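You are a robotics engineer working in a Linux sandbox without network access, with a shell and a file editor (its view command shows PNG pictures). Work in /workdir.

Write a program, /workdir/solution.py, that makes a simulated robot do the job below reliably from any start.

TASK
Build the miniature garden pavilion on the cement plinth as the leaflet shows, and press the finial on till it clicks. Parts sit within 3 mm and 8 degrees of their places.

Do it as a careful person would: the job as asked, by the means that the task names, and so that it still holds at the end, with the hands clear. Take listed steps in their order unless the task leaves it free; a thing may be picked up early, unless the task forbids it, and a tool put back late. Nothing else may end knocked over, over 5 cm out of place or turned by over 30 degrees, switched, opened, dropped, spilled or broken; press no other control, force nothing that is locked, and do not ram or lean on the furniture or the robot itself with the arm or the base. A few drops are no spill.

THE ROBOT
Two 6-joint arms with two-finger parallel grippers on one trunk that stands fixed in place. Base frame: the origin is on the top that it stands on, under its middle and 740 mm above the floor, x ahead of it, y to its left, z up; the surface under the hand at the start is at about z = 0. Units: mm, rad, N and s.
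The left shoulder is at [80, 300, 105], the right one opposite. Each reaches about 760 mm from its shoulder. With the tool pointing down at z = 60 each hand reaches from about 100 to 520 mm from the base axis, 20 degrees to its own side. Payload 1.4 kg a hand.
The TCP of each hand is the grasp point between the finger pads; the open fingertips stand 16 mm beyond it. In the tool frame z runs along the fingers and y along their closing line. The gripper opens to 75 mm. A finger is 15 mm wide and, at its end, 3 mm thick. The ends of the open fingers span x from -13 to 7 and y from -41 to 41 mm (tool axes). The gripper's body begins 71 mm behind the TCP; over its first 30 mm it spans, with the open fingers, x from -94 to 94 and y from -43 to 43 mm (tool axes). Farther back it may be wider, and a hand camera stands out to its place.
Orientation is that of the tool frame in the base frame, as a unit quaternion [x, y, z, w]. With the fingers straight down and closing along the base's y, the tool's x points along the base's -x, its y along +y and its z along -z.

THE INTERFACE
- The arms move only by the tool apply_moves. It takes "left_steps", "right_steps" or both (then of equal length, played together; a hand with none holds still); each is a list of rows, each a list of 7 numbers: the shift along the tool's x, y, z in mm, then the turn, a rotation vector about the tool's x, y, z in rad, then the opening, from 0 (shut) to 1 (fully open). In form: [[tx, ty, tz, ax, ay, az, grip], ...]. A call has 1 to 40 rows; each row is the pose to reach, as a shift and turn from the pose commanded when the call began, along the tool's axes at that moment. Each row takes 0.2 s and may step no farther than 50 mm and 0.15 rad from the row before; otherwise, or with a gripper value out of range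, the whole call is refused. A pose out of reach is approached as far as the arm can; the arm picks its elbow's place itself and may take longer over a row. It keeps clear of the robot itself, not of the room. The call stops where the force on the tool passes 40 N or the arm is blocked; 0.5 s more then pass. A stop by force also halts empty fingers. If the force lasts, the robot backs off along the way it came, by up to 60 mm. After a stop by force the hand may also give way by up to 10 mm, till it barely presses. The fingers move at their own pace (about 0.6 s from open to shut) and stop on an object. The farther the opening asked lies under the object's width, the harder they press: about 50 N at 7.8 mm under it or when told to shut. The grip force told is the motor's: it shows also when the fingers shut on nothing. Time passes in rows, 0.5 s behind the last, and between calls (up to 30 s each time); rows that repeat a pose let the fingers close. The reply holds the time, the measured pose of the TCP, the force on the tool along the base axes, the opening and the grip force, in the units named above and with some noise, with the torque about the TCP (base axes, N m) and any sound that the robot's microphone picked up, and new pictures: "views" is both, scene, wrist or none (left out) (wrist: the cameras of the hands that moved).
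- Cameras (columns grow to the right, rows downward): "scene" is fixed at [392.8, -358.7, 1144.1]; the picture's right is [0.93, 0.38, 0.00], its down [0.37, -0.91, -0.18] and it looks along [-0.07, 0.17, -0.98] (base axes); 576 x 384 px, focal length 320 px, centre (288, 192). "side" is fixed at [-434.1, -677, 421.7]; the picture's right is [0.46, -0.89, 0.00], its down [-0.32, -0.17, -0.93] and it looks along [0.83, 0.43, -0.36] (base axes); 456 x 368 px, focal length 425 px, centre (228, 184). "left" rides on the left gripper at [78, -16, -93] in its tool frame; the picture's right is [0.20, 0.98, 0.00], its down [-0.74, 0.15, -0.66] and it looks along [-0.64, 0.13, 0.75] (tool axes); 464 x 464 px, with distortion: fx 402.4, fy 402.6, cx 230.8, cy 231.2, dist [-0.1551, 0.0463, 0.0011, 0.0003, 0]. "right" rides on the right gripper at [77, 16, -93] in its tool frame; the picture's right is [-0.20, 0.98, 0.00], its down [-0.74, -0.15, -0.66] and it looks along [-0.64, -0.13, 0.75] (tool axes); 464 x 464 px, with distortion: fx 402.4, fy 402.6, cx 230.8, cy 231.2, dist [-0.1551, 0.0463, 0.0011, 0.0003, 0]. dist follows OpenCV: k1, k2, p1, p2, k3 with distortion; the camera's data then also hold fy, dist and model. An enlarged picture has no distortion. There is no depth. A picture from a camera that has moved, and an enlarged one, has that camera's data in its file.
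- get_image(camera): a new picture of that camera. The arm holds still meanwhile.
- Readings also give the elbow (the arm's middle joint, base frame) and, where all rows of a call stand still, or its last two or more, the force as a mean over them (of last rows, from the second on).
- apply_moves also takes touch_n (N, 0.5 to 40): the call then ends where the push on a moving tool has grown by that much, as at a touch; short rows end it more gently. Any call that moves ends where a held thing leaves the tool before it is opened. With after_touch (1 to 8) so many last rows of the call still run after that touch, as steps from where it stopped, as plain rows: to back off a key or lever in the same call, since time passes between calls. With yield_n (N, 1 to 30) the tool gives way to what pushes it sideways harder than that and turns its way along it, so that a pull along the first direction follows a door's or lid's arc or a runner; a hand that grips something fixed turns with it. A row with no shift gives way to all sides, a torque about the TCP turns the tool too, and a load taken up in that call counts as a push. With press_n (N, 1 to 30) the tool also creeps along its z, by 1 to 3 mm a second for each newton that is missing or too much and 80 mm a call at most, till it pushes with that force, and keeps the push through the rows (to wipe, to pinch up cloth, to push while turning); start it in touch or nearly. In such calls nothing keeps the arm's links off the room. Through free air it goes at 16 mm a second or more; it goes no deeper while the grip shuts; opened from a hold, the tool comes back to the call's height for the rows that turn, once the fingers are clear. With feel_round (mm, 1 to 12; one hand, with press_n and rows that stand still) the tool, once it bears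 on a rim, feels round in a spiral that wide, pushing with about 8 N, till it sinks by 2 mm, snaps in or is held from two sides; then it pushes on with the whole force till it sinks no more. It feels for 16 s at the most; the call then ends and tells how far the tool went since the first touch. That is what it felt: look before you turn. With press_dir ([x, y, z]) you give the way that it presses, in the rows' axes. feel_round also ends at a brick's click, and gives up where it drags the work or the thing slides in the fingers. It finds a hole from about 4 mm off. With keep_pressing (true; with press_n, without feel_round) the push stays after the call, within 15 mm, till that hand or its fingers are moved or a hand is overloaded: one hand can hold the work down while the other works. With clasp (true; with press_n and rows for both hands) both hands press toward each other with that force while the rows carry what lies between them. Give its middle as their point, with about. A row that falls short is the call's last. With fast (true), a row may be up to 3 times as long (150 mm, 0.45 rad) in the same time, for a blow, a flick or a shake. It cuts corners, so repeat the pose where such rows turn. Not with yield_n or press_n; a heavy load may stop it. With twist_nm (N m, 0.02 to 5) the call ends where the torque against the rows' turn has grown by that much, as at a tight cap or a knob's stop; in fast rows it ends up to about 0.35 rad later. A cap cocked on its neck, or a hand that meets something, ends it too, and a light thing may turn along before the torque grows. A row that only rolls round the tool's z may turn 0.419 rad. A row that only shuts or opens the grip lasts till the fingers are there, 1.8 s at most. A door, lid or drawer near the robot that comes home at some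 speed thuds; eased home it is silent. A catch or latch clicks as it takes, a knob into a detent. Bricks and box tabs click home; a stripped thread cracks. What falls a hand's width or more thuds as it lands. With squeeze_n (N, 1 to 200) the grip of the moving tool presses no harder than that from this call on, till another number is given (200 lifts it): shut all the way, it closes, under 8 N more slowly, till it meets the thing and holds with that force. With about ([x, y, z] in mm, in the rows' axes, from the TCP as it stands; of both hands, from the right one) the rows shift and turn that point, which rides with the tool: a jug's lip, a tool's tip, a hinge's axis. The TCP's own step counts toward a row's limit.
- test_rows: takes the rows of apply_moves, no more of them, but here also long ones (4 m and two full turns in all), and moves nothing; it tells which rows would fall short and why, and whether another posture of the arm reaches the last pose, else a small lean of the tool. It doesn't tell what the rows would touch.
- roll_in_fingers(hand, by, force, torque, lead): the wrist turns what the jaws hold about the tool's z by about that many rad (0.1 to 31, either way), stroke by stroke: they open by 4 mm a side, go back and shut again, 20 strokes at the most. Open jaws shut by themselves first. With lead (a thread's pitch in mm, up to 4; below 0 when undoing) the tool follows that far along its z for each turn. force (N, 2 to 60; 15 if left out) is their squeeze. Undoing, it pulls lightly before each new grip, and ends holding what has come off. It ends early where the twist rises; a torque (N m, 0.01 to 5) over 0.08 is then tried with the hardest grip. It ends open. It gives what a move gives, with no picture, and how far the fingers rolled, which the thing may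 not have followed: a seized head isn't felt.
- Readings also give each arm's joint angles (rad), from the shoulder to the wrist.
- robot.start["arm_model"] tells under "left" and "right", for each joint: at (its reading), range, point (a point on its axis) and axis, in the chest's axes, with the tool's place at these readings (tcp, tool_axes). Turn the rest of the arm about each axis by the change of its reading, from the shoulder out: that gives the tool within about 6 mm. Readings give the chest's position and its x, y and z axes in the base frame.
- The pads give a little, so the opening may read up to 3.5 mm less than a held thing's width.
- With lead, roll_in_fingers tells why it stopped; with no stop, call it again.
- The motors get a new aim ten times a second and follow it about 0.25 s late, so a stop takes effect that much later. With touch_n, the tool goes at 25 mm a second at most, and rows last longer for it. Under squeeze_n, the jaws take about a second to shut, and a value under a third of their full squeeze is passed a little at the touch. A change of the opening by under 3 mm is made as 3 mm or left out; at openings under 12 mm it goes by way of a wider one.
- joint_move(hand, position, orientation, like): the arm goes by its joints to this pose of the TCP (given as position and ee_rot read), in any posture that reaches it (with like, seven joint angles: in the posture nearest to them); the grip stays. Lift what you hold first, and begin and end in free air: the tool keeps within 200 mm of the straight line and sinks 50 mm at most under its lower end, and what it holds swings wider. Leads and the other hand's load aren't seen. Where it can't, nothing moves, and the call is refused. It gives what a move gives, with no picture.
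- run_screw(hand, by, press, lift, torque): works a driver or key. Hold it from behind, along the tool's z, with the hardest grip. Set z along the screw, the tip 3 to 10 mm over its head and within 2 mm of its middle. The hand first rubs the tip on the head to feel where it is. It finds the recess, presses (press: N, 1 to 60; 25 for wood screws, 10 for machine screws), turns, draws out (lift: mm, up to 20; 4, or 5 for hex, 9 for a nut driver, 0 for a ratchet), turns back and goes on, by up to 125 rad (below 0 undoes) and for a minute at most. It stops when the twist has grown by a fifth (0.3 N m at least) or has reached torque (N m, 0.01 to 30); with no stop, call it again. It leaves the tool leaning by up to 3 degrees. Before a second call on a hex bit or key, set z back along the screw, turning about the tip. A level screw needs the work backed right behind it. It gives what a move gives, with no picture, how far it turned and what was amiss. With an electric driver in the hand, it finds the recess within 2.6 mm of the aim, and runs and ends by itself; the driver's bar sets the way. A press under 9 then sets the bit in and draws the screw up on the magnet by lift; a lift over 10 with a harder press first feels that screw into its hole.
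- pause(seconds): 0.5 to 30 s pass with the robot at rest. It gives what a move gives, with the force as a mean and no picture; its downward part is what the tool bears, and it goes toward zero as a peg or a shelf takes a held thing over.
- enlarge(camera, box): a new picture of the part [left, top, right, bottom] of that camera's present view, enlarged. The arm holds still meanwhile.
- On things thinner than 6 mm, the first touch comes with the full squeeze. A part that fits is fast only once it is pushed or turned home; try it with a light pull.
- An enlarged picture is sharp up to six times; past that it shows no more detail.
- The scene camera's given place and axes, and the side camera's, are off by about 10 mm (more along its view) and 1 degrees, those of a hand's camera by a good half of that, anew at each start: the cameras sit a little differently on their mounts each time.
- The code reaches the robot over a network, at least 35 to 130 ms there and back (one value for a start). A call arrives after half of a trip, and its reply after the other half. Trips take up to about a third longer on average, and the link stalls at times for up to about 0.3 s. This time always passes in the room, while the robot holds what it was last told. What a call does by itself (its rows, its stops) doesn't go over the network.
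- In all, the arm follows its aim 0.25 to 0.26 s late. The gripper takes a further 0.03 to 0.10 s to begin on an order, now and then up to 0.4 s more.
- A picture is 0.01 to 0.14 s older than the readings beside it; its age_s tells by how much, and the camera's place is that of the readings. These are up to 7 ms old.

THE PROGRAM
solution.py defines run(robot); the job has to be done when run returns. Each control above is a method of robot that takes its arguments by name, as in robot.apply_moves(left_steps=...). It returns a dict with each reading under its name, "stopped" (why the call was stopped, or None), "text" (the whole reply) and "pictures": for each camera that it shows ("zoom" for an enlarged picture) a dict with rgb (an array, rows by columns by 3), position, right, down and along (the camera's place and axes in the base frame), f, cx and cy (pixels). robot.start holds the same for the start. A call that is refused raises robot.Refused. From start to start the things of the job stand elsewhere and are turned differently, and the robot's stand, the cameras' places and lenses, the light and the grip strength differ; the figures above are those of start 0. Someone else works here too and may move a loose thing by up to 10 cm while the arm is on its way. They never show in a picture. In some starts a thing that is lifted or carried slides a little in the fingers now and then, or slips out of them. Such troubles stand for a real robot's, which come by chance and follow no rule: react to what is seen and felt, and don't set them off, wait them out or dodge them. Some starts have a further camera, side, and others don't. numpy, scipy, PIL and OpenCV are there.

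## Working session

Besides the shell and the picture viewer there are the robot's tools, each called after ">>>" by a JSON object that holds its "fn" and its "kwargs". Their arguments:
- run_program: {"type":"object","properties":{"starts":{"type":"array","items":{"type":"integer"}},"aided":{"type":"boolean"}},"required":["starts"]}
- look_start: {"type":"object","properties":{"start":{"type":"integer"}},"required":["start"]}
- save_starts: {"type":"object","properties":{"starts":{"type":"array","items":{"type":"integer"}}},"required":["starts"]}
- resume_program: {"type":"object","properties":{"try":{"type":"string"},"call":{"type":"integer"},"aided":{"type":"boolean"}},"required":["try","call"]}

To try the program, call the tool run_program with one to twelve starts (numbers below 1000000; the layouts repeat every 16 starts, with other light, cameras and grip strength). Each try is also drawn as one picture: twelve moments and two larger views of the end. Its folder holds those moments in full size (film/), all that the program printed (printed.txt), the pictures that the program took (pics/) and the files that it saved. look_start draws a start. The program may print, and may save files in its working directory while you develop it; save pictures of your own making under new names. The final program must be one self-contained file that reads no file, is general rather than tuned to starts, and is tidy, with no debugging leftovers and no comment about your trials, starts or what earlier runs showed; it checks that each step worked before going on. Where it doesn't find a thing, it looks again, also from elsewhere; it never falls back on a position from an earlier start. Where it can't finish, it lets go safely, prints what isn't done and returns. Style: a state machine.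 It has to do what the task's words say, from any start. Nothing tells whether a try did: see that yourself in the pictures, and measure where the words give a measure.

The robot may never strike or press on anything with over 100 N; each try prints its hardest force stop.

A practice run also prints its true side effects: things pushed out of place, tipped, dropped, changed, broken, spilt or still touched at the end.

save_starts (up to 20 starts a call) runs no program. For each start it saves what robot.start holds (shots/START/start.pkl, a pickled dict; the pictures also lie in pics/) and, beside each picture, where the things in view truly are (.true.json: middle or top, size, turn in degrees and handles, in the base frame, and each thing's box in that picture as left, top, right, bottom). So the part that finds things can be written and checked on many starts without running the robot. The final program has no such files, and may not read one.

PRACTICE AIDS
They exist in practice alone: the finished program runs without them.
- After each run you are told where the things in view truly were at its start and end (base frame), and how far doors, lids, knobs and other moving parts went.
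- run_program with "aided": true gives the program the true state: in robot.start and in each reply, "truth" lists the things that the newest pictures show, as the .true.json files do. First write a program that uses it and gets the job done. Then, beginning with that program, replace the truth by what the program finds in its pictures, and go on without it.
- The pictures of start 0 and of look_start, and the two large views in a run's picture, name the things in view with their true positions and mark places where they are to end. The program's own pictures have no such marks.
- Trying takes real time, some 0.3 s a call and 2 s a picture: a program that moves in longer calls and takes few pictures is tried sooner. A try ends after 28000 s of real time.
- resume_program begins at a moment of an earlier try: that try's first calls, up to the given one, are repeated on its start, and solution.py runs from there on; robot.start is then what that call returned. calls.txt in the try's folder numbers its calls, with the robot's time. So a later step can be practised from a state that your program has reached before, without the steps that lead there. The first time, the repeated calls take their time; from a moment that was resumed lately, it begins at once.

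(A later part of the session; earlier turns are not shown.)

```bash
cd /workdir; cat src/80_job*
```

```text
# ----------------------------------------------------------------------------
# The job, as a state machine: each state is a method that returns the next one.
# ----------------------------------------------------------------------------

class Lost(Trouble):
    """A thing is not where it was believed to be."""


class Aim:
    """Where a part's foot is to be set, against the middle of its seat as the pictures show it. Each miss tells
    how the foot drifts on its way down, and makes it less likely that the seat truly lies where the foot has landed."""
    CATCH = 1.0

    def __init__(self, doubt):
        random = np.random.default_rng(0)
        self.seats = random.multivariate_normal(np.zeros(2), doubt, 900) * random.uniform(0.7, 1.6, (900, 1))
        self.odds, self.drifts, self.offset = np.ones(900), [], np.zeros(2)

    def missed(self, landing):
        self.drifts.append(np.clip(landing - self.offset, -1.5, 1.5))
        self.odds[np.linalg.norm(self.seats - self.offset - self.drifts[-1], axis=1) < self.CATCH] *= 0.15
        best = self.seats[((distance_matrix(self.seats, self.seats) < self.CATCH) @ self.odds).argmax()]
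        self.offset = best - np.sum(self.drifts, 0) / (len(self.drifts) + 1)


class Job:
    MOST_TRIES, MOST_PULLS, MOST_MISSES = 20, 9, 4
    HOVER, PLUNGE = 3.0, 5.0
    DIP = np.eye(6)[SHOULDER]

    def __init__(self, robot):
        self.robot, self.world = robot, World(robot)
        self.place = self.errand = self.aim = self.watcher = self.origin = self.stand = None
        self.calibrated, self.restarts, self.shunned, self.tries, self.plinth_set = [], [], [], 0, False

    def run(self):
        state = self.fold_arms
        while state:
            try:
                state = state()
            except (Trouble, self.robot.Refused) as trouble:
                print(f"{state.__name__}: {trouble}")
                self.tries += 1
                state = self.recover if self.tries < self.MOST_TRIES + 6 else self.report

    # -- moves and looks that the states share --------------------------------

    def find_way(self, arm, goal, escape=4):
        """Takes an arm, with what it holds, through free air to a posture; returns whether there was a way."""
        path = route(arm, self.world.room(arm, now=True), goal, escape) if np.isfinite(goal).all() else None
        if path is not None:
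            arm.move(path)
            arm.anchor()
        return path is not None

    def go(self, arm, goal, escape=4):
        if not self.find_way(arm, goal, escape):
            raise Trouble(f"there is no free way for the {arm.side} arm")

    def tour(self, arm, point, nearest, farthest, count):
        """Takes a hand's camera to one place after another from which it sees a point, and yields at each."""
        for q in viewpoints(arm, self.world.room(arm, now=True), point, nearest, farthest, count):
            if self.find_way(arm, q):
                yield q

    def send_home(self, arm):
        """Folds an arm away; if the other one is in its way, that one goes first."""
        if np.abs(arm.q - arm.HOME).max() > 4 * DEG and not self.find_way(arm, arm.HOME):
            self.find_way(self.world.other(arm), arm.HOME)
            self.go(arm, arm.HOME, 25)

    def make_way_for(self, arm):
        self.watcher = None
        self.send_home(self.world.other(arm))

    def fold_away(self):
        """Sends both arms home, the one that only watched first."""
        for arm in sorted(self.world.arms, key=lambda arm: arm is not self.watcher):
            self.send_home(arm)
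        self.watcher = None

    def rise(self, arm, straight):
        path = rising(arm, arm.tool.T, straight)
        path = path[((path > arm.chain.limits[:, 0] + DEG) & (path < arm.chain.limits[:, 1] - DEG)).all(1)]
        arm.move(path if len(path) else [arm.q - self.DIP * 8 * DEG], 9, 0)

    def look(self, arm, *things, **ball):
        """Takes a picture and checks these things in it, after what they stand in. Returns what it says of the last."""
        world = self.world
        self.view = arm.picture(**ball)
        supports = [support for support in (world.rack, world.plinth) if any(thing.parent is support for thing in things)]
        self.seen = {thing: world.observe(thing, self.view) for thing in dict.fromkeys(supports + list(things))}
        for thing in things:
            if thing.place and thing.kind is not POST and thing.missed >= 4:
                world.let_fall(thing, None)
                raise Lost(f"the {thing.kind.name} has left its place")
        return self.seen[things[-1]]

    def open_places(self):
        filled = [part.place for part in self.world.parts]
        return next((left for step in LEAFLET_STEPS if (left := [place for place in step if place not in filled])), [])

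    # -- finding things ---------------------------------------------------------

    def fold_arms(self):
        for arm in self.world.arms:
            arm.move([arm.q - np.eye(6)[SHOULDER] * 50 * DEG, arm.HOME])
            arm.jump(arm.HOME)
        self.world.overview = View(self.robot.get_image(camera="scene")["pictures"]["scene"], self.world.scene)
        return self.survey

    def survey(self):
        """Looks over the table with the scene camera, with the arms out of its way in one posture after another."""
        world, self.errand = self.world, None
        grid = level_grid(*(world.top() + [[100, 30], [-50, -30]]), 25, 20).reshape(-1, 3)
        unseen = np.ones(len(grid))
        self.fold_away()
        for _ in range(4):
            hidden = np.zeros(len(grid), bool)
            for arm in world.arms:
                hidden |= self.stand_aside(arm, grid, unseen)
            unseen *= np.where(hidden, 1, 0.05)
            world.overview = world.scene_view()
            world.review(world.overview)
            if world.find_missing(world.overview):
                return self.choose
        return self.sweep

    def stand_aside(self, arm, grid, weights):
        """Moves an arm to where it hides least of the weighted grid from the scene camera; returns what it hides."""
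        postures = arm.HOME + np.random.default_rng(0).uniform([-90, -15, -50, -20, 0, 0], [90, 50, 25, 110, 0, 0], (400, 6)) * DEG
        balls = arm.balls(postures)
        fit = (balls[:, 7:, 2] > 250).all(1) & (balls[:, 15:, 2] > 370).all(1) & (balls[..., 1] * -arm.camera_side > 130).all(1)
        fit &= np.isfinite(arm.chain.strain(postures)) & (self.world.room(arm, now=True).cost(arm, postures, FULL_GAP, arm.load()) == 0)
        options = [(Balls(each, 60).hides(grid, self.world.scene.T[:3, 3]), q) for each, q in zip(balls[fit], postures[fit])]
        hidden, q = min(options, key=lambda option: option[0] @ weights, default=(weights < 0, arm.HOME))
        self.go(arm, q)
        return hidden

    def sweep(self):
        """Looks over the table with the hands' cameras for what the scene camera did not show."""
        world = self.world
        for point in level_grid(*(world.top() + [[200, 130], [0, 0]]), 210, 0).reshape(-1, 3):
            arm = min(world.arms, key=lambda arm: length(point - arm.chain.base))
            self.make_way_for(arm)
            for _ in self.tour(arm, point, 380, 450, 1):
                if world.find_missing(arm.picture()):
                    return self.choose
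        print("Not found:", ", ".join(thing.kind.name for thing in world.things if not thing.known))
        self.tries += 3
        return self.choose

    def calibrate(self):
        """Learns how the errand's arm stands off its readings, by looking at large things from several sides.
        If they don't stand as surveyed, one may have been moved: then this is begun anew after another survey."""
        arm, world = self.errand.arm, self.world
        self.make_way_for(arm)
        marks = sorted((thing for thing in world.things[1:5] if thing.known), key=lambda thing: length(thing.middle - arm.chain.base))
        memory, world.strain = world.belief.memory(), 0
        for mark, count, opening in (marks[0], 4, FULL_GAP), (marks[1], 3, 40):
            arm.grip(opening)
            for _ in self.tour(arm, mark.middle, 250, 350, count):
                view = arm.picture()
                world.observe_fingers(arm, view)
                verdicts = [world.observe(thing, view) for thing in dict.fromkeys([mark] + marks)]
                if (False in verdicts or world.strain > 25) and self.restarts.count(arm) < 2:
                    self.restarts.append(arm)
                    world.belief.recall(memory)
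                    arm.note(arm.reply)
                    return self.survey
        if np.sqrt(np.trace(arm.tool.covariance(marks[0])[:3, :3])) > 4:
            raise Lost(f"the {arm.side} camera does not find the {marks[0].kind.name}")
        self.calibrated.append(arm)
        return self.choose

    # -- setting the plinth ---------------------------------------------------------

    def judge_plinth(self):
        """Plans the next pull, as long as the plinth stands where a panel could not be put in, or has been drawn too far."""
        world, here = self.world, self.world.plinth.T @ PLINTH_MIDDLE
        if self.origin is None and panel_costs(world, [here])[0] > 14:
            self.origin, self.stand = here, better_stand(world)
        if self.origin is not None and self.tries < self.MOST_PULLS:
            if length((here - self.origin)[:2, 3]) > MOST_SHIFT + 3 or panel_costs(world, [here])[0] > 10.5:
                self.errand = plan_pull(world, self.origin, self.stand)
        if self.errand is None:
            self.plinth_set, self.tries = True, 0
            return self.choose
        return self.hook if self.errand.arm in self.calibrated else self.calibrate

    def hook(self):
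        """Brings the shut fingers over a socket of the plinth."""
        arm, plinth, pick = self.errand.arm, self.errand.part, self.errand.pick
        self.make_way_for(arm)
        arm.grip(0)
        self.go(arm, rising(arm, plinth.T @ pick, 4)[-1])
        if self.look(arm, plinth) is False:
            raise Lost("the plinth is not where it was")
        arm.move(rising(arm, plinth.T @ pick, 4)[::-1], 8, 3)
        self.line_up()
        return self.pull

    def pull(self):
        """Dips the fingertips into the socket and draws the plinth along."""
        arm, plinth, way = self.errand.arm, self.errand.part, self.errand.way
        arm.move(arm.solve(shifted(plinth.T @ self.errand.pick, -Z * np.array([[4], [7], [10]]))), 3, 3)
        start, far = arm.tool.T, length(way) + PULL_PLAY
        for along in np.minimum(np.arange(6, far + 24, 6), far):
            stopped = arm.strive(arm.solve(shifted(start, unit(way) * along - 3 * Z)))
            if stopped or (arm.tool.T - start)[:3, 3] @ unit(way) > length(way) - 2:
                break
        arm.relax()
        middle = dragged(plinth.T @ PLINTH_MIDDLE, self.errand.socket, way)[-1]
        self.world.lay(plinth, middle @ inverse(PLINTH_MIDDLE), 3 + length(way) / 5, 2 + length(way) / 10)
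        self.rise(arm, 12)
        if not any([self.look(arm, plinth) for _ in self.tour(arm, plinth.middle, 280, 360, 2)]):
            raise Lost("the plinth is not where it was drawn to")
        return self.choose

    # -- taking a part ----------------------------------------------------------------

    def choose(self):
        """Plans the next errand."""
        world, places = self.world, self.open_places()
        self.errand, self.tries = None, self.tries + 1
        if not places or world.clicked and places[0].kind is not FINIAL or self.tries > self.MOST_TRIES:
            return self.put_away
        for arm in world.arms:
            if arm.held and arm.held.kind not in [place.kind for place in places]:
                self.errand = plan_set_down(world, arm.held)
                return self.set_down if self.errand else self.put_away
        parts = [part for part in world.parts if part.kind in [place.kind for place in places] and part.known and not part.place]
        if not (parts and world.plinth.known and world.loaded):
            return self.survey
        if places[0].kind is POST and not self.plinth_set:
            return self.judge_plinth
        if self.place not in places:
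            self.place, self.shunned = hardest_first(world, places), []
        parts = [part for part in parts if part.kind is self.place.kind]
        parts = [part for part in parts if world.held(part)] or [part for part in parts if part.parent is world.plinth] or parts
        if not parts:
            return self.survey
        if self.place.kind is FINIAL and world.sits(parts[0], self.place):
            self.errand = plan_press(world, self.place, parts[0], self.shunned)
        else:
            self.errand = plan(world, self.place, parts, self.shunned)
        if self.errand is None and not world.snug:
            world.snug = True
            return self.choose
        if self.errand is None:
            for part in parts:
                part.known = not part.astray
            raise Trouble(f"neither hand can bring the {self.place.kind.name} to its place")
        if self.errand.arm.held:
            return self.bring if self.errand.place else self.set_down
        return self.calibrate if self.errand.arm not in self.calibrated else self.examine if self.errand.part.vague else self.pick

    def examine(self):
        """Looks at a fallen part from close by, to tell it from itself turned over or end for end."""
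        world, arm, part = self.world, self.errand.arm, self.errand.part
        self.make_way_for(arm)
        arm.grip(FULL_GAP)
        votes, part.vague = np.zeros(4), False
        for _ in self.tour(arm, part.middle, 190, 260, 3):
            if self.look(arm, part):
                sights = world.reversals(part, self.view)
                votes += [sight.evidence for sight in sights]
                world.adopt(part, sights[votes.argmax()])
                votes = votes[np.arange(4) ^ votes.argmax()]
        return self.choose

    def pick(self):
        """Brings the open hand over the part and makes sure that it is still there."""
        errand, world = self.errand, self.world
        arm, part = errand.arm, errand.part
        self.make_way_for(arm)
        arm.grip(min(errand.grasp.width + world.pick_play, FULL_GAP))
        planned = part.T
        self.go(arm, rising(arm, planned @ errand.pick, world.lift(part))[-1])
        seen = self.look(arm, part)
        if not seen and self.tries < 4 and world.observe(world.plinth, self.view) is False:
            raise Lost("the plinth is not where it was")
        if part.parent is None and (not seen or part.kind in (STEP, FINIAL)):
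            rest = min(part.kind.rests, key=lambda rest: abs(lean_of(rest) - lean_of(planned)))
            seen = world.find(part, self.view, [rest], either_way=True)
        if not seen:
            if self.seen.get(part.parent) is not False:
                world.lose(part)
            raise Lost(f"the {part.kind.name} is not where it was")
< truncated lines 292-320 >
...lf.errand.pick
        arm.move(rising(arm, part.T @ pick, self.world.lift(part))[:-4:-1], 10)
        if self.look(arm, part) is False:
            raise Lost(f"the {part.kind.name} is not under the fingers")
        arm.move(rising(arm, shifted(part.T @ pick, Z), self.world.lift(part))[-4::-1], 7, 4)
        self.line_up()
        return self.grasp

    def grasp(self):
        """Shuts the fingers, and lifts the part if they have met it."""
        arm, part, grasp = self.errand.arm, self.errand.part, self.errand.grasp
        arm.relax()
        arm.grip(0)
        if not grasp.width - 3.5 < arm.gap < grasp.width + 2:
            raise Trouble(f"the fingers shut to {arm.gap:.1f} mm on the {part.kind.name}")
        if part.parent is not None:
            part.parent.loosen(on_top(part.parent.T, 1.5, 1, 0.01))
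        local = inverse(nudge(grasp.T @ pose(p=PAD), self.pad_offset() * [1, 0, 1, 0, 1, 0]) @ pose(p=-PAD))
        part.reset(arm.tool, local, about_pads(local, spread((1.0, 0.25, 0.8), (0.5, 0.8, 0.5))))
        arm.held, part.fallen, part.astray, part.vague = part, (), False, False
        if grasp in BULB_GRASPS:
            return self.press
        self.rise(arm, self.world.lift(part))
        self.check_hold()
        return self.bring if self.errand.place else self.set_down

    def check_hold(self, *others):
        """Makes sure that the hand still holds its part, and sees how it sits in the fingers and against the others."""
        arm, part = self.errand.arm, self.errand.part
        if arm.gap < self.errand.grasp.width / 2:
            raise Lost(f"the {part.kind.name} is no longer in the fingers")
        self.look(arm, *others, part)

    def let_go(self, straight):
        arm = self.errand.arm
        arm.relax()
        arm.held.hang_on(None)
        arm.held = None
        arm.grip(min(self.errand.grasp.width + PUT_PLAY, FULL_GAP))
        self.rise(arm, straight)

    def set_down(self):
        """Sets the part on the table top, to be taken anew."""
        arm, part, target = self.errand.arm, self.errand.part, self.errand.put
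        self.go(arm, rising(arm, target @ inverse(part.local), CLEAR)[-1])
        self.check_hold()
        path = rising(arm, target @ inverse(part.local), CLEAR)
        arm.move(np.vstack([path[::-1], arm.solve(shifted(target, -2.5 * Z) @ inverse(part.local))]), 6, 4)
        self.let_go(CLEAR)
        self.world.lay(part, part.T, 3, 6)
        self.look(arm, part)
        return self.choose

    # -- putting a part in ----------------------------------------------------------

    def over_rim(self, height):
        """The part's pose at this height over where it first meets its seat."""
        errand = self.errand
        seat = nearest_equal(errand.part.kind, self.world.seat(errand.place), errand.put)
        return shifted(seat, Z * (errand.place.depth + height))

    def height(self):
        return self.errand.part.T[2, 3] - self.over_rim(0)[2, 3]

    def lever(self):
        """How far the part sinks for each radian of the shoulder."""
        return length((self.errand.part.T[:3, 3] - self.errand.arm.chain.base)[:2]) - 20

    def seat_things(self):
        """The plinth, the parts that make the errand's seat, and its part."""
        world, errand = self.world, self.errand
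        return [world.plinth, *(part for part in world.parts if part.place and part.kind is errand.place.on), errand.part]

    def watch(self):
        """Looks at the part and its seat with the other hand's camera; returns what it says of the part."""
        place = self.errand.place
        rim = carry(self.world.seat(place), Z * place.depth / 2)
        return self.watcher and self.look(self.watcher, *self.seat_things(), point=rim, radius=place.kind.shape.radius + 55)

    def look_at_seat(self):
        self.watch()
        self.check_hold(*self.seat_things()[:-1])

    def bring(self):
        """Carries the part to just over its seat."""
        arm, part = self.errand.arm, self.errand.part
        self.make_way_for(arm)
        self.go(arm, rising(arm, self.over_rim(5) @ inverse(part.local), 5)[-1])
        self.look_at_seat()
        if self.seen[self.world.plinth] is False and not any(self.seen[thing] for thing in self.seen if thing is not part):
            raise Lost("the plinth is not where it was")
        arm.move(rising(arm, self.over_rim(5) @ inverse(part.local), 5)[:-4:-1], 10)
        self.look_at_seat()
        return self.post_watcher

    def post_watcher(self):
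        """Brings the other hand's camera to where it sees the part and its seat from the side."""
        world, arm = self.world, self.errand.arm
        idle = world.other(arm)
        for posture in islice(world.side_views(arm, self.seat_things()), 3):
            self.watcher = idle
            if idle.opening < FULL_GAP:
                idle.grip(FULL_GAP)
            self.go(idle, posture)
            if self.look(idle, world.plinth, point=world.plinth.middle, radius=210) and self.watch():
                break
        self.check_hold(*self.seat_things()[:-1])
        ray = unit((self.errand.part.middle - arm.camera.T[:3, 3])[:2])
        self.aim = Aim(0.4 * np.eye(2) + (0.4 if self.watcher else 3) * np.outer(ray, ray))
        return self.pass_tier if self.errand.part.kind is STEP else self.hover

    def pass_tier(self):
        """Takes the step block down in front of the plinth's tier, which rises right beside its recess."""
        arm, part = self.errand.arm, self.errand.part
        column = np.array([self.over_rim(height) for height in (max(self.height(), 9), 9)])
        arm.move(arm.solve(shifted(column, -7 * self.world.plinth.T[:3, 1]) @ inverse(part.local)), 6)
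        return self.hover

    def foot_miss(self, T):
        """How far to the side of its seat the part's foot is at its worst corner, if the part has the pose T."""
        corners = self.errand.part.shape.corners
        foot = corners[corners[:, 2] < 3]
        return np.linalg.norm((carry(T, foot) - carry(self.over_rim(0), foot))[:, :2], axis=1).max()

    def is_guided(self):
        """Whether the part is below the rim of its seat and in line with it."""
        part, sunk = self.errand.part, -self.height()
        return sunk > 2.5 and self.foot_miss(part.T) < 4 + sunk / 20 and lean_of(inverse(self.over_rim(0)) @ part.T) < 5 * DEG

    def hover(self):
        """Lines the part up so that a dip of the shoulder alone lands it in its seat."""
        arm, part, aside, held_up = self.errand.arm, self.errand.part, np.r_[self.aim.offset, 0], 0
        for attempt in range(10):
            goal = arm.solve(shifted(self.over_rim(0), aside) @ inverse(part.local)) - self.DIP * self.HOVER / self.lever()
            arm.run_up(goal)
            held_up = held_up + 1 if arm.tool.T[2, 3] > arm.tool_at(goal)[2, 3] + 3 else 0
            self.look_at_seat()
            if held_up == 3:
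                return self.withdraw
            landing = arm.tool_at(arm.q + self.DIP * self.height() / self.lever()) @ part.local
            if self.foot_miss(shifted(landing, -aside)) < 0.7 + 0.12 * attempt and not held_up:
                break
        return self.dip

    def dip(self):
        """Lowers the part by the shoulder, and leans on it lightly if it stays on the rim."""
        arm, part = self.errand.arm, self.errand.part
        arm.play(np.linspace(arm.aim, arm.aim + self.DIP * (self.height() + self.PLUNGE) / self.lever(), 7)[1:])
        for _ in range(3):
            if 2.5 > self.height() > -3.5:
                arm.play([arm.aim + arm.lean(part.middle, -2.5 * Z)] * 3)
        self.look_at_seat()
        return self.sink if self.is_guided() else self.withdraw

    def withdraw(self):
        """Lifts the part off its seat for another attempt."""
        arm, part = self.errand.arm, self.errand.part
        if self.world.clicked:
            return self.release
        self.aim.missed((part.T - self.over_rim(0))[:2, 3])
        arm.relax()
        column = shifted(part.T, Z * np.linspace(0, max(12 - self.height(), 6), 8)[1:, None])
        arm.move(arm.solve(column @ inverse(part.local)), 4)
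        arm.anchor()
        arm.forget_lag()
        if len(self.aim.drifts) == self.MOST_MISSES:
            raise Trouble(f"the {part.kind.name} does not go into its place")
        self.look_at_seat()
        return self.pass_tier if part.kind is STEP else self.hover

    def sink(self):
        """Lowers the part, which its seat now guides; down a long groove, it looks on the way.
        It makes for the very middle of the place, so that the play of one seat upon another does not add up."""
        world, arm, part, place = self.world, self.errand.arm, self.errand.part, self.errand.place
        depth = place.depth - self.errand.drop
        for goal in [stop for stop in (18, 45) if stop < depth - 8] + [depth + 2, depth + 6]:
            heights = np.linspace(self.height(), -goal, int(abs(self.height() + goal) / 8) + 3)[1:]
            centring = (world.plinth.T @ place.T - world.seat(place))[:3, 3] * [1, 1, 0]
            arm.move(arm.solve(np.array([shifted(self.over_rim(height), centring) for height in heights]) @ inverse(part.local)), 3, 3)
            self.look_at_seat()
            if self.height() < 2 - depth or not self.is_guided():
                break
        if self.height() > -0.6 * depth or not self.is_guided():
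            return self.withdraw
        return self.press if part.kind is FINIAL and 0 <= self.errand.grasp.tilt <= 70 else self.release

    def press(self):
        """Presses the finial down ever harder, without letting it stray, till it clicks. As that carries the roofs
        to the far side of their play, it then draws them back to a millimetre short of where they were."""
        arm, point = self.errand.arm, self.errand.part.middle
        arm.relax()
        start, aim = arm.q, arm.aim
        J = arm.chain.jacobian(start + arm.joints.offsets, point)
        for force in np.arange(2, 50, 2):
            if self.world.clicked or length(arm.reply[arm.side + "_contact_force"]) > 32:
                break
            if arm.play(np.linspace(arm.aim, aim + arm.lean(point, -force * Z), 4)[1:]):
                break
            aim = aim - 0.6 * np.linalg.solve(J, J @ (arm.q - start) * [1, 1, 0, 1, 1, 1])
        arm.relax()
        arm.move([start + np.linalg.solve(J, np.r_[unit((arm.chain.base - point)[:2]), np.zeros(4)])], 0.7, 3)
        return self.release

    def release(self):
        world, part, place = self.world, self.errand.part, self.errand.place
        seat = self.over_rim(-place.depth)
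        self.let_go(place.depth + 5 - self.errand.drop)
        part.reset(world.plinth, inverse(world.plinth.T) @ seat, spread((0.7, 0.7, 1), 1.2))
        part.sunk = place.depth
        world.plinth.loosen(on_top(world.plinth.T, 0.7, 0.4, 0.01))
        return self.check

    def check(self):
        """Sees whether the part that was just let go sits in its place."""
        world, arm, part, place = self.world, self.errand.arm, self.errand.part, self.errand.place
        seen, tour = bool(self.watch()), self.tour(arm, part.middle, 220, 320, 3)
        seen |= bool(self.look(arm, *self.seat_things()))
        while not (seen and world.sits(part, place)) and next(tour, None) is not None:
            seen |= bool(self.look(arm, *self.seat_things()))
        if not (seen or world.clicked):
            print(f"The {part.kind.name} is not to be seen in its place.")
            world.let_fall(part, place)
            return self.trace
        if world.clicked or world.sits(part, place) and part.kind is not FINIAL:
            if part.kind is POST:
                part.reset(world.plinth, place.T, spread((0.35, 0.35, 0.2), (0.2, 0.2, 1.5)))
            part.reset(world.plinth, nearest_equal(part.kind, part.local, place.T), part.covariance(world.plinth))
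            part.place, part.astray, world.snug, self.tries = place, False, False, 0
            print(f"The {part.kind.name} is in its place.")
        else:
            self.shunned.append((arm, self.errand.grasp))
        return self.choose

    # -- when things go wrong, and the end -------------------------------------------

    def recover(self):
        """Lifts the hand clear, with its part if it still holds it, so that the work can be planned anew."""
        world, errand, dropped = self.world, self.errand, False
        if errand:
            arm, part = errand.arm, errand.part
            if arm.held and (world.clicked or errand.grasp in BULB_GRASPS):
                return self.release
            arm.relax()
            if arm.held:
                arm.grip(0)
                dropped = arm.gap < errand.grasp.width / 2
            elif errand.grasp and arm.gap < errand.grasp.width + PUT_PLAY:
                arm.grip(min(errand.grasp.width + PUT_PLAY, FULL_GAP))
            if dropped:
                arm.held = None
                world.let_fall(part, errand.place)
            elif errand.grasp:
                self.shunned.append((arm, errand.grasp))
            if arm.held:
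                part.loosen(about_pads(part.local, spread((3, 0.3, 3), (1, 4, 1))))
            column = arm.solve(shifted(arm.tool.T, Z * np.arange(0, 130, 5)[:, None]))
            column = column[np.isfinite(column).all(1)]
            self.rise(arm, 5 * (world.room(arm).measure(arm, column, arm.opening, arm.load())[0] == 0).sum() + 1)
            arm.anchor()
        return self.put_away if self.tries >= self.MOST_TRIES else self.trace if dropped else self.survey

    def trace(self):
        """Looks from several sides for a part that has left the fingers, around where it fell."""
        world, arm, part, place = self.world, self.errand.arm, self.errand.part, self.errand.place
        self.make_way_for(arm)
        arm.grip(FULL_GAP)
        for _ in self.tour(arm, part.middle, 260, 360, 4):
            self.look(arm, world.plinth, world.rack)
            if not part.known or world.observe(part, self.view) is False:
                world.find(part, self.view, part.kind.rests)
        return self.survey if not part.known else self.check if place and world.sits(part, place) else self.choose

    def put_away(self):
        """Sets down what a hand still holds, and folds the arms away."""
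        world = self.world
        for arm in world.arms:
            if arm.held:
                self.errand = plan_set_down(world, arm.held)
                if self.errand:
                    return self.set_down
        self.fold_away()
        return self.report

    def report(self):
        filled = [part.place for part in self.world.parts]
        missing = [place.kind.name for step in LEAFLET_STEPS for place in step if place not in filled]
        print("Not put in place: " + ", ".join(missing) if missing else "The pavilion is built, and the finial has clicked on.")


def run(robot):
    Job(robot).run()
```

```bash
cd /workdir; sed -n 288,324p src/80_job*; cat src/60_world*
```

```text
        if not seen:
            if self.seen.get(part.parent) is not False:
                world.lose(part)
            raise Lost(f"the {part.kind.name} is not where it was")
        found = nearest_equal(part.kind, part.T, planned)
        errand.pick = inverse(part.T) @ found @ errand.pick
        moved = gap(planned @ errand.grasp.T, found @ errand.grasp.T)
        return self.choose if length(moved[:3]) > 12 or length(moved[3:]) > 12 * DEG else self.reach

    def pad_offset(self):
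        """How far the pads stand from where they are to pinch the part."""
        errand = self.errand
        return gap(errand.part.T @ errand.pick @ pose(p=PAD), errand.arm.tool.T @ pose(p=PAD))

    def line_up(self):
        """Looks and corrects till the fingers stand where they are to, or as low as what they meet lets them."""
        errand, arm, part = self.errand, self.errand.arm, self.errand.part
        for attempt in range(8):
            if self.look(arm, part) is False:
                raise Lost(f"the {part.kind.name} is not at the fingers")
            if (np.abs(self.pad_offset()) < np.r_[1.2, 1.4, 1.2, np.ones(3) * DEG] * (1 + attempt / 6)).all():
                return
            goal = part.T @ errand.pick
            arm.run_up(arm.solve(goal))
            held_up = arm.tool.T[2, 3] - goal[2, 3]
            if attempt == 2 and held_up > 1.5:
                errand.pick = inverse(part.T) @ shifted(goal, Z * min(held_up + 0.5, 3))
                arm.forget_lag()
        raise Trouble(f"the fingers do not come to the {part.kind.name}")

    def reach(self):
        """Lowers the open fingers around the part."""
        arm, part, pick = self.errand.arm, self.errand.part, self.errand.pick
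        arm.move(rising(arm, part.T @ pick, self.world.lift(part))[:-4:-1], 10)
        if self.look(arm, part) is False:
            raise Lost(f"the {part.kind.name} is not under the fingers")
        arm.move(rising(arm, shifted(part.T @ pick, Z), self.world.lift(part))[-4::-1], 7, 4)


# ----------------------------------------------------------------------------
# The things on the table: keeping track of them, and finding them anew.
# ----------------------------------------------------------------------------

def level_grid(low, high, cell, z):
    return np.stack(np.meshgrid(np.arange(low[0], high[0], cell), np.arange(low[1], high[1], cell), z, indexing="ij"), -1)[:, :, 0]


def on_top(T, shift, degrees, play=0.1):
    """The covariance of a pose T that is unsure along the top, and by play against it."""
    return in_axes(T[:3, :3], spread((shift, shift, play), (play, play, degrees)))


def about_pads(T, covariance):
    """A covariance given at the finger pads along the tool's axes, for a thing with the pose T in the tool."""
    A = adjoint(inverse(T) @ pose(p=PAD))
    return A @ covariance @ A.T


class World:
    """loaded: whether the posts and panels have been placed in the holder; snug: whether a part lies so awkwardly
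    that the arms make do with less room than usual; strain: how unlikely the least expected sight has been."""
    REACH = np.array([(-100.0, -900.0), (900.0, 900.0)])
    MAST = Shape().block(circle(40, n=12), 0, 900).block(circle(62, n=12), 0, 45)
    ARM_BASE = Shape().block(square(90, -20), 0, 110).block(rectangle(80, 210, -35), 0, 12)

    def __init__(self, robot):
        self.robot, self.belief, self.sounds = robot, Belief(), []
        self.arms = [Arm(robot, self.belief, side, self.sounds) for side in ("left", "right")]
        first = robot.start["pictures"]["scene"]
        self.scene = Camera(self.belief, None, told_pose(first), spread((7, 7, 13), 0.8), first)
        self.leaflet, self.plinth, self.rack = [Thing(self.belief, kind) for kind in (LEAFLET, PLINTH, RACK)]
        self.parts = [Thing(self.belief, place.kind) for step in LEAFLET_STEPS for place in step]
        self.things = [self.leaflet, self.plinth, self.rack] + sorted(self.parts, key=lambda part: -part.shape.radius)
        self.fixtures = [(self.MAST, np.eye(4))] + [(self.ARM_BASE, flat_pose(*arm.chain.base[:2])) for arm in self.arms]
        self.overview, self.loaded, self.snug, self.strain = None, False, False, 0

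    @property
    def clicked(self):
        """Whether the finial was heard to click on, and not to pop off again."""
        return bool(self.sounds) and self.sounds[-1] != "pop"

    @property
    def pick_play(self):
        """By how much the fingers open wider than what they are to take."""
        return 9 if self.snug else PICK_PLAY

    def lift(self, part):
        """How far the hand moves straight down to a part, and up with it."""
        return part.sunk + (CLEAR if self.snug else 4)

    def held(self, thing):
        return any(arm.held is thing for arm in self.arms)

    def top(self):
        """The corners of the table top, as far as it shows or things stand on it."""
        if self.overview is None:
            return self.REACH
        grid = level_grid(*self.REACH, 10, 0)
        blue = cv2.morphologyEx(self.overview.at(self.overview.mask(TOP), grid), cv2.MORPH_OPEN, np.ones((7, 7))) > 0.5
        corners = [carry(thing.T, thing.shape.corners) for thing in self.things if thing.known]
        points = np.vstack([grid[blue], *corners, *(each - 100 * Y for each in corners)])
        return np.array([points.min(0)[:2], points.max(0)[:2]])

    def other(self, arm):
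        return next(each for each in self.arms if each is not arm)

    def room(self, arm, without=(), extra=(), now=False):
        """What this arm has to keep clear of, with the other one at home. Walls bound the top ahead and to the right.
        now: with both arms where they are, and free to leave from there."""
        bodies = [(thing.shape, thing.T) for thing in self.things if thing.known and not self.held(thing) and thing not in without]
        other, ((_, right), (far, left)) = self.other(arm), self.top()
        spheres = other.balls(other.q if now else other.HOME)
        if now and other.held:
            spheres = np.vstack([spheres, carry(other.held.T, other.held.shape.skin[:15])])
        room = Room(self.fixtures + bodies + list(extra), [(-380, right + 30), (far, left + 150)], spheres, 95 if self.snug else 130)
        if now:
            room.cramped = np.maximum(10 - room.measure(arm, arm.q, arm.opening, arm.load())[1], 0)
        return room

    def ground(self, points):
        """How high the top, or the plinth or the holder on it, is under these points."""
        heights = np.zeros(points.shape[:-1])
        for support in self.plinth, self.rack:
            local = carry(inverse(support.T), points)
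            for corners in support.shape.solids * support.known:
                inside = ((local > corners.min(0)) & (local < corners.max(0)))[..., :2].all(-1)
                heights = np.maximum(heights, inside * corners[:, 2].max())
        return heights

    def headroom(self, thing):
        return self.room(self.arms[0], without=[thing]).headroom(carry(thing.T, thing.shape.skin))

    def side_views(self, arm, things):
        """Postures in which the other hand's camera sees these things well and from another side than this arm's, the best first."""
        idle, point = self.other(arm), things[-1].middle
        covers = [(thing.shape, thing.T, -0.12) for thing in self.things if thing.known] + [(*cover, 2) for cover in arm.covers()]

        def merit(q):
            tool = idle.tool_at(q)
            camera, shown = tool @ idle.camera.local, 0
            for thing in things:
                skin = thing.shape.skin
                points = carry(thing.T, skin[skin[:, 2] < 45][:100] if thing is things[-1] else skin[:100])
                seen = carry(inverse(camera), points)
                hidden = [(np.abs(seen[:, :2]) > 0.6 * seen[:, 2:]).any(1)]
                for shape, T, halo in covers + [(gripper_shape(round(FULL_GAP)), tool, 5)]:
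                    hidden.append(shape.hides(carry(inverse(T), points), carry(inverse(T), camera[:3, 3]), halo))
                shown += np.sqrt(1 - np.any(hidden, 0).mean()) * (1 if thing is things[-1] else 1 / (len(things) - 1))
            ray = unit(camera[:3, 3] - point)
            return 6 * shown - length(camera[:3, 3] - point) / 300 - 1.5 * (ray @ unit(arm.camera.T[:3, 3] - point)) ** 2 - ray[2] ** 2

        room, usual = self.room(idle, now=True), self.room(idle, now=True)
        for room.apart in 185, 155, 130:
            postures = sorted(viewpoints(idle, room, point, 280, 700, 40, aslant=True), key=merit, reverse=True)
            yield from (q for q in postures[:6] if route(idle, usual, q) is not None)

    def seat(self, place):
        """A place's pose in the room, going by where the parts that hold it there have come to stand."""
        holders = [part for part in self.parts if part.place and part.kind is place.on
                   and length((part.place.T - place.T)[:2, 3]) < 75]
        if not holders:
            return self.plinth.T @ place.T
        marks = [(0, 0, 90)] if place.on is POST else at_height(CORNERS, place.T[2, 3] - holders[0].place.T[2, 3])
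        ideal = np.vstack([carry(part.place.T, marks) for part in holders])
        real = np.vstack([carry(part.local, marks) for part in holders])
        a, b = [(points - points.mean(0))[:, :2] @ [1, 1j] for points in (ideal, real)]
        middle = ideal.mean(0) + np.clip((real - ideal).mean(0), [-3, -3, -0.5], [3, 3, 1.2])
        fitted = flat_pose(*middle, np.angle(b @ a.conj())) @ flat_pose(*-ideal.mean(0))
        return self.plinth.T @ fitted @ place.T

    def sits(self, part, place):
        """Whether a part is down in its seat, which leaves it no play to the sides."""
        off = gap(nearest_equal(part.kind, self.seat(place), part.T), part.T)
        return part.known and length(off[:2]) < 4.5 and abs(off[2]) < (5 if part.kind is FINIAL else 2.7) and length(off[3:]) < 4.5 * DEG

    def sight(self, thing, view, covered=True):
        """The thing as it is expected in the view, with all that may hide it."""
        back, beside, before = inverse(view.camera.T), [], []
        for other in self.things * covered:
            in_line = Balls(other.middle[None], other.shape.radius).hides(thing.middle[None], view.camera.T[:3, 3], thing.shape.radius)
            if other is thing or not other.known or not in_line[0]:
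                continue
            if self.held(thing) or self.held(other):
                before.append((other.shape, back @ other.T, 0.5))
            else:
                beside.append((other.shape, inverse(thing.T) @ other.T, -0.12))
        for arm in self.arms:
            if view.camera is arm.camera:
                before.append((gripper_shape(round(arm.gap)), back @ arm.tool.T, 0.8))
            elif view.camera is self.scene:
                before.append((Balls(arm.balls(arm.q), 45), back, 0))
            elif thing is arm.held:
                beside += [(shape, inverse(thing.T) @ T, 1) for shape, T in arm.covers()]
            else:
                before += [(shape, back @ T, 2) for shape, T in arm.covers()]
        return Sight(view, thing.shape, back @ thing.T, thing.covariance(view.camera), beside, before)

    def take_in(self, frame, sight):
        noise = 0.08 + 0.22 * length(sight.T[:3, 3]) / min(sight.view.f, 900) + 4 * (frame is self.leaflet)
        floor = spread(noise, max(noise / sight.shape.radius / DEG, 0.06))
        ray = (sight.shape.middle - inverse(sight.T)[:3, 3]) / sight.shape.radius
        if self.held(frame) and frame.parent is sight.view.camera.parent:
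            floor += about_pads(frame.local, spread(0, Y * length(ray) ** 2 / 5))
            floor[:3, :3] += np.outer(ray, ray) * max(length(ray) / 3, 1) ** 2
        else:
            floor[:3, :3] += np.outer(ray, ray) / 16
        self.strain = max(self.strain, sight.strain)
        self.belief.learn(frame, sight.view.camera, sight.T, sight.information, sight.pull, floor)

    def doubts(self, thing, view):
        """How a thing may have been disturbed since it was last seen. Each entry: the covariance of that,
        the merit under which the expected pose is doubted, and the merit that another pose has to reach."""
        if self.held(thing):
            play = about_pads(thing.local, spread((4, 0.4, 4), (1.5, 7, 1.5)))
            own, watched = thing.parent is view.camera.parent, thing.witness is not view.camera
            return [(play, 0.8, 0.55 if own else 0.7)] * (not (own and watched)) + [(5 * play, 0.45, 0.62)]
        if thing.parent is None:
            return [(on_top(thing.T, 8, 5), 0.8, 0.55)]
        if thing.astray:
            return [(spread(3, (5, 5, 15)), 0.8, 0.55)]
        return [(spread((1, 1, 2.5), (2.5, 2.5, 1)), 0.55 if thing.parent is self.rack else 0.75, 0.55)]

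    def observe(self, thing, view):
        """Learns from the view. True: the thing is there; False: it is not; None: the view can't tell."""
        sight, colour = self.sight(thing, view), thing.kind.colour
        if sight.sample() < 14:
            return None
        in_sight, added = sight.shares(colour)[0], spread(0, 0)
        if in_sight < 0.3 and len(sight.points) < 60 and sight.blur() > 8:
            return None
        sight.search()
        there = sight.is_of(colour) or sight.merit > 0.47 and len(sight.points) > 80
        if thing.place:
            open_to_doubt = in_sight > 0.3 and thing.kind is not POST
        else:
            open_to_doubt = in_sight > 0.3 or len(sight.points) > 100 or thing not in (self.plinth, self.rack)
        for play, enough, least in self.doubts(thing, view) * bool(open_to_doubt):
            if sight.merit < enough:
                wide = Sight(view, thing.shape, sight.expected, thing.covariance(view.camera) + play, sight.beside, sight.before).search()
                if wide.merit > max(sight.merit + 0.12, least) and wide.evidence > sight.evidence and wide.is_of(colour):
                    sight, added, there = wide, play, True
        if there:
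            thing.loosen(added)
            self.take_in(thing, sight)
            thing.witness, thing.missed = view.camera, 0
            return True
        thing.missed += in_sight > 0.25
        return False if in_sight > 0.25 else None

    def observe_fingers(self, arm, view):
        """Learns how the camera sits on the hand."""
        sight = Sight(view, gripper_shape(round(arm.gap, 1)), inverse(arm.camera.local), arm.tool.covariance(arm.camera))
        if sight.search().merit > 0.5:
            self.take_in(arm.tool, sight)

    def spots(self, kind, view):
        """Where the view shows a patch of this kind's colour and size that nothing else accounts for."""
        mask, back = view.mask(kind.colour).copy(), inverse(view.camera.T)
        taken = [carry(thing.T, thing.shape.corners) for thing in self.things
                 if thing.known and (thing is self.leaflet or thing.kind.colour.is_like(kind.colour))]
        taken += [carry(T, solid) for shape, T in self.fixtures for solid in shape.solids if solid[:, 2].max() < 200]
        disc = at_height(circle(52, n=12), 0) @ back[:3, :3]
        taken += [ball + disc for arm in self.arms if view.camera is not arm.camera for ball in arm.balls(arm.q)]
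        for corners in taken:
            if (carry(back, corners)[:, 2] > 10).all():
                outline = cv2.convexHull(view.project(carry(back, corners)).astype(np.int32))
                cv2.polylines(cv2.fillConvexPoly(mask, outline, 0), [outline], True, 0, 4)
        cell = max(kind.shape.radius / 8, 2.5)
        grid = level_grid(*(self.top() + (0 if kind is LEAFLET else [[25], [-25]])), cell, min(kind.shape.middle[2], 15))
        grid[..., 2] += self.ground(grid)
        level, size = view.at(mask, grid), kind.shape.radius / cell
        score = np.subtract(*(cv2.GaussianBlur(level, (0, 0), size * k, borderType=cv2.BORDER_CONSTANT) for k in (0.65, 1.2)))
        peaks = (score == cv2.dilate(score, np.ones((int(size) + 2,) * 2))) & (score > max(0.015, 0.2 * score.max()))
        return grid[peaks][np.argsort(-score[peaks])[:6]]

    def close_up(self, view, point, radius):
        """A sharper view of something that shows too small in the scene camera's."""
        seen = carry(inverse(view.camera.T), point)
        if view.camera is not self.scene or radius * view.f / seen[2] > 40:
            return view
        box = box_around(self.robot.start["pictures"]["scene"], seen, 0)
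        return View(self.robot.enlarge(camera="scene", box=box)["pictures"]["zoom"], self.scene)

    def raised(self, thing, T):
        """Whether a part at T lies on the plinth or the holder, or against them."""
        return thing in self.parts and self.ground(carry(T, thing.shape.skin)).any()

    def trial(self, thing, view, T, covariance, count, draws):
        """Searches for a thing near the pose T; returns how sure it is to be there, and the sight."""
        thing.reset(None, T, covariance)
        sight = self.sight(thing, view).search(count, draws)
        in_sight, coloured = sight.shares(thing.kind.colour)
        apart = max(sight.apartness(thing.kind.colour) / 0.5, 0.85 * self.raised(thing, T))
        return sight.merit * min(1, len(sight.points) / 25, in_sight / 0.5, coloured / 0.4, apart), sight

    def find(self, thing, whole, rests, either_way=False, least=0.5):
        """Searches all of a view for a thing that lies in one of these ways. First it tries where the thing may have
        fallen, and with either_way where it is believed to lie, as it is and turned end for end."""
        kind, radius = thing.kind, thing.shape.radius
        self.lose(thing)
        last, last_yaw = (thing.parent, thing.local, thing.covariance(thing.parent)), yaw_of(thing.T)
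        believed = [thing.T, flat_pose(*thing.middle, np.pi) @ pose(p=-thing.middle) @ thing.T] * either_way
        tried = [self.trial(thing, whole, T, on_top(T, 5, 5, 1), 2, 40) for T in believed]
        tried += [self.trial(thing, self.close_up(whole, T[:3, 3], radius), T, spread(6, 8), 4, 120) for T in thing.fallen]
        spots = list(self.spots(kind, whole))
        for T in thing.fallen[-1:]:
            near = carry(T, kind.shape.middle) + at_height(np.vstack([(0, 0), circle(24, n=6), circle(46, n=11)]), 0)
            spots += [(x, y, z) for (x, y, _), z in zip(near, self.ground(near)) if z]
        for spot in map(np.array, spots):
            if any(merit > 0.75 for merit, _ in tried):
                break
            view, guesses = self.close_up(whole, spot, radius), []
            for rest in rests:
                for yaw in kind.yaws(rest, last_yaw):
                    T = flat_pose(*spot[:2], self.ground(spot[None])[0], yaw) @ rest
                    thing.reset(None, T, on_top(T, 2 + radius / 5, 6))
                    guesses += [(score, view.camera.T @ T) for score, T in self.sight(thing, view, False).guesses(1)]
            for _, T in sorted(guesses, key=lambda each: -each[0])[:5]:
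                tried.append(self.trial(thing, view, T, on_top(T, 2 + radius / 40, 5, 6 if self.raised(thing, T) else 1), 1, 12))
        merit, sight = max(tried, key=lambda each: each[0], default=(0, None))
        if merit <= least:
            thing.reset(*last)
            return False
        self.adopt(thing, sight)
        return True

    def adopt(self, thing, sight):
        """Takes a loose thing to be where a sight has it."""
        T = sight.view.camera.T @ sight.T
        if self.raised(thing, T):
            support = min(self.plinth, self.rack, key=lambda support: length(support.middle - T[:3, 3]))
            thing.reset(support, inverse(support.T) @ T, spread(4, 6))
            thing.known, thing.sunk = True, max(-self.headroom(thing), 0)
        else:
            self.lay(thing, T, 100, 30)
        self.take_in(thing, sight)
        thing.astray = thing.parent is not None

    def reversals(self, part, view):
        """The best sights of a part as it is believed to lie, and after half a turn about each of its axes."""
        middle, slides = part.shape.middle, pose(p=Z * np.linspace(-1, 1, 7)[:, None] * part.shape.radius / 4)
        poses = [part.T @ pose(turn(np.pi * axis), middle) @ pose(p=-middle) @ slides for axis in (0 * X, X, Y, Z)]
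        return [max((self.trial(part, view, T, spread(2, 2), 1, 8)[1] for T in each), key=lambda sight: sight.evidence) for each in poses]

    def lay(self, thing, T, shift, degrees):
        """Takes a thing to lie on the top, in the way that is nearest to T."""
        T, rest = max(((equal, rest) for equal in thing.kind.equals(T) for rest in thing.kind.rests), key=lambda pair: pair[0][2, :3] @ pair[1][2, :3])
        T = flat_pose(*carry(T, thing.shape.middle)[:2], 0, yaw_of(T @ inverse(rest))) @ rest
        thing.reset(None, T, on_top(T, shift, degrees, 0.1 if lean_of(rest) < 0.1 else 0.7))
        thing.known, thing.sunk = True, 0

    def lose(self, thing):
        thing.known, thing.place = False, None

    def let_fall(self, part, place):
        """Takes a part to have fallen from where it last was: straight down, or into its place if that was under it."""
        self.lose(part)
        below = shifted(part.T, -Z * max(self.headroom(part), 0))
        seats = [nearest_equal(part.kind, self.seat(place), below)] if place else []
        part.fallen = [seat for seat in seats if length((seat - below)[:2, 3]) < 15] + [below]
        part.reset(None, below, spread(6, 8))
        part.vague = True

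    def review(self, view):
        """Checks all that lies loose. The plinth and the holder, which may be covered, count as moved only if they show elsewhere."""
        for thing in self.things:
            if thing.known and thing.parent is None and self.observe(thing, view) is False:
                self.lose(thing)
                if thing in (self.plinth, self.rack):
                    self.find(thing, view, thing.kind.rests)
                    thing.known = True

    def find_missing(self, view):
        """Searches a view for all that is missing, first in the slot that it was last seen in; returns whether everything is known then."""
        for thing in self.things:
            if not thing.known and thing.parent is not None:
                thing.known = bool(self.observe(thing, view))
            if not thing.known and (self.loaded or thing.kind not in (POST, SCREEN, RAILING)):
                rests = thing.kind.rests[::-1] if thing.kind is FINIAL else thing.kind.rests
                self.find(thing, view, rests if thing.fallen else rests[:1])
                if not (thing.known or thing.fallen) and self.loaded and rests[1:]:
                    self.find(thing, view, rests[1:], least=0.5 if thing.kind is FINIAL else 0.65)
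                if thing is self.rack and thing.known and not self.loaded:
                    self.load_rack(view)
        return all(thing.known for thing in self.things)

    def load_rack(self, view):
        """Takes the posts and panels to stand in the holder, which is turned the way that shows them."""
        def redness(T):
            return sum(view.at(view.mask(RED), carry(T @ slot.T, POST.shape.skin)).mean() for slot in RACK_SLOTS if slot.kind is POST)

        T = max(RACK.equals(self.rack.T), key=redness)
        self.rack.reset(None, T, on_top(T, 20, 3))
        self.observe(self.rack, view)
        for slot in RACK_SLOTS:
            part = next(part for part in self.parts if part.kind is slot.kind and not part.known)
            part.reset(self.rack, slot.T, spread((0.6, 0.6, 0.3), (0.6, 0.6, 0.5)))
            part.known, part.sunk = True, slot.depth
        self.loaded = True

    def scene_view(self):
        """The scene camera's picture, enlarged piece by piece where it shows the table."""
        whole = self.robot.get_image(camera="scene")["pictures"]["scene"]
        view, tiles = View(whole, self.scene), []
        pixels = view.project(carry(inverse(self.scene.T), level_grid(*self.top(), 20, 30))).reshape(-1, 2)
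        step = view.size // 3
        for corner in np.unique(pixels[view.contains(pixels)] // step, axis=0) * step:
            box = np.r_[np.maximum(corner - 3, 0), np.minimum(corner + step + 3, view.size)]
            tiles.append(self.robot.enlarge(camera="scene", box=box.astype(int).tolist())["pictures"]["zoom"])
        return View(mosaic(whole, tiles, 3), self.scene)
```

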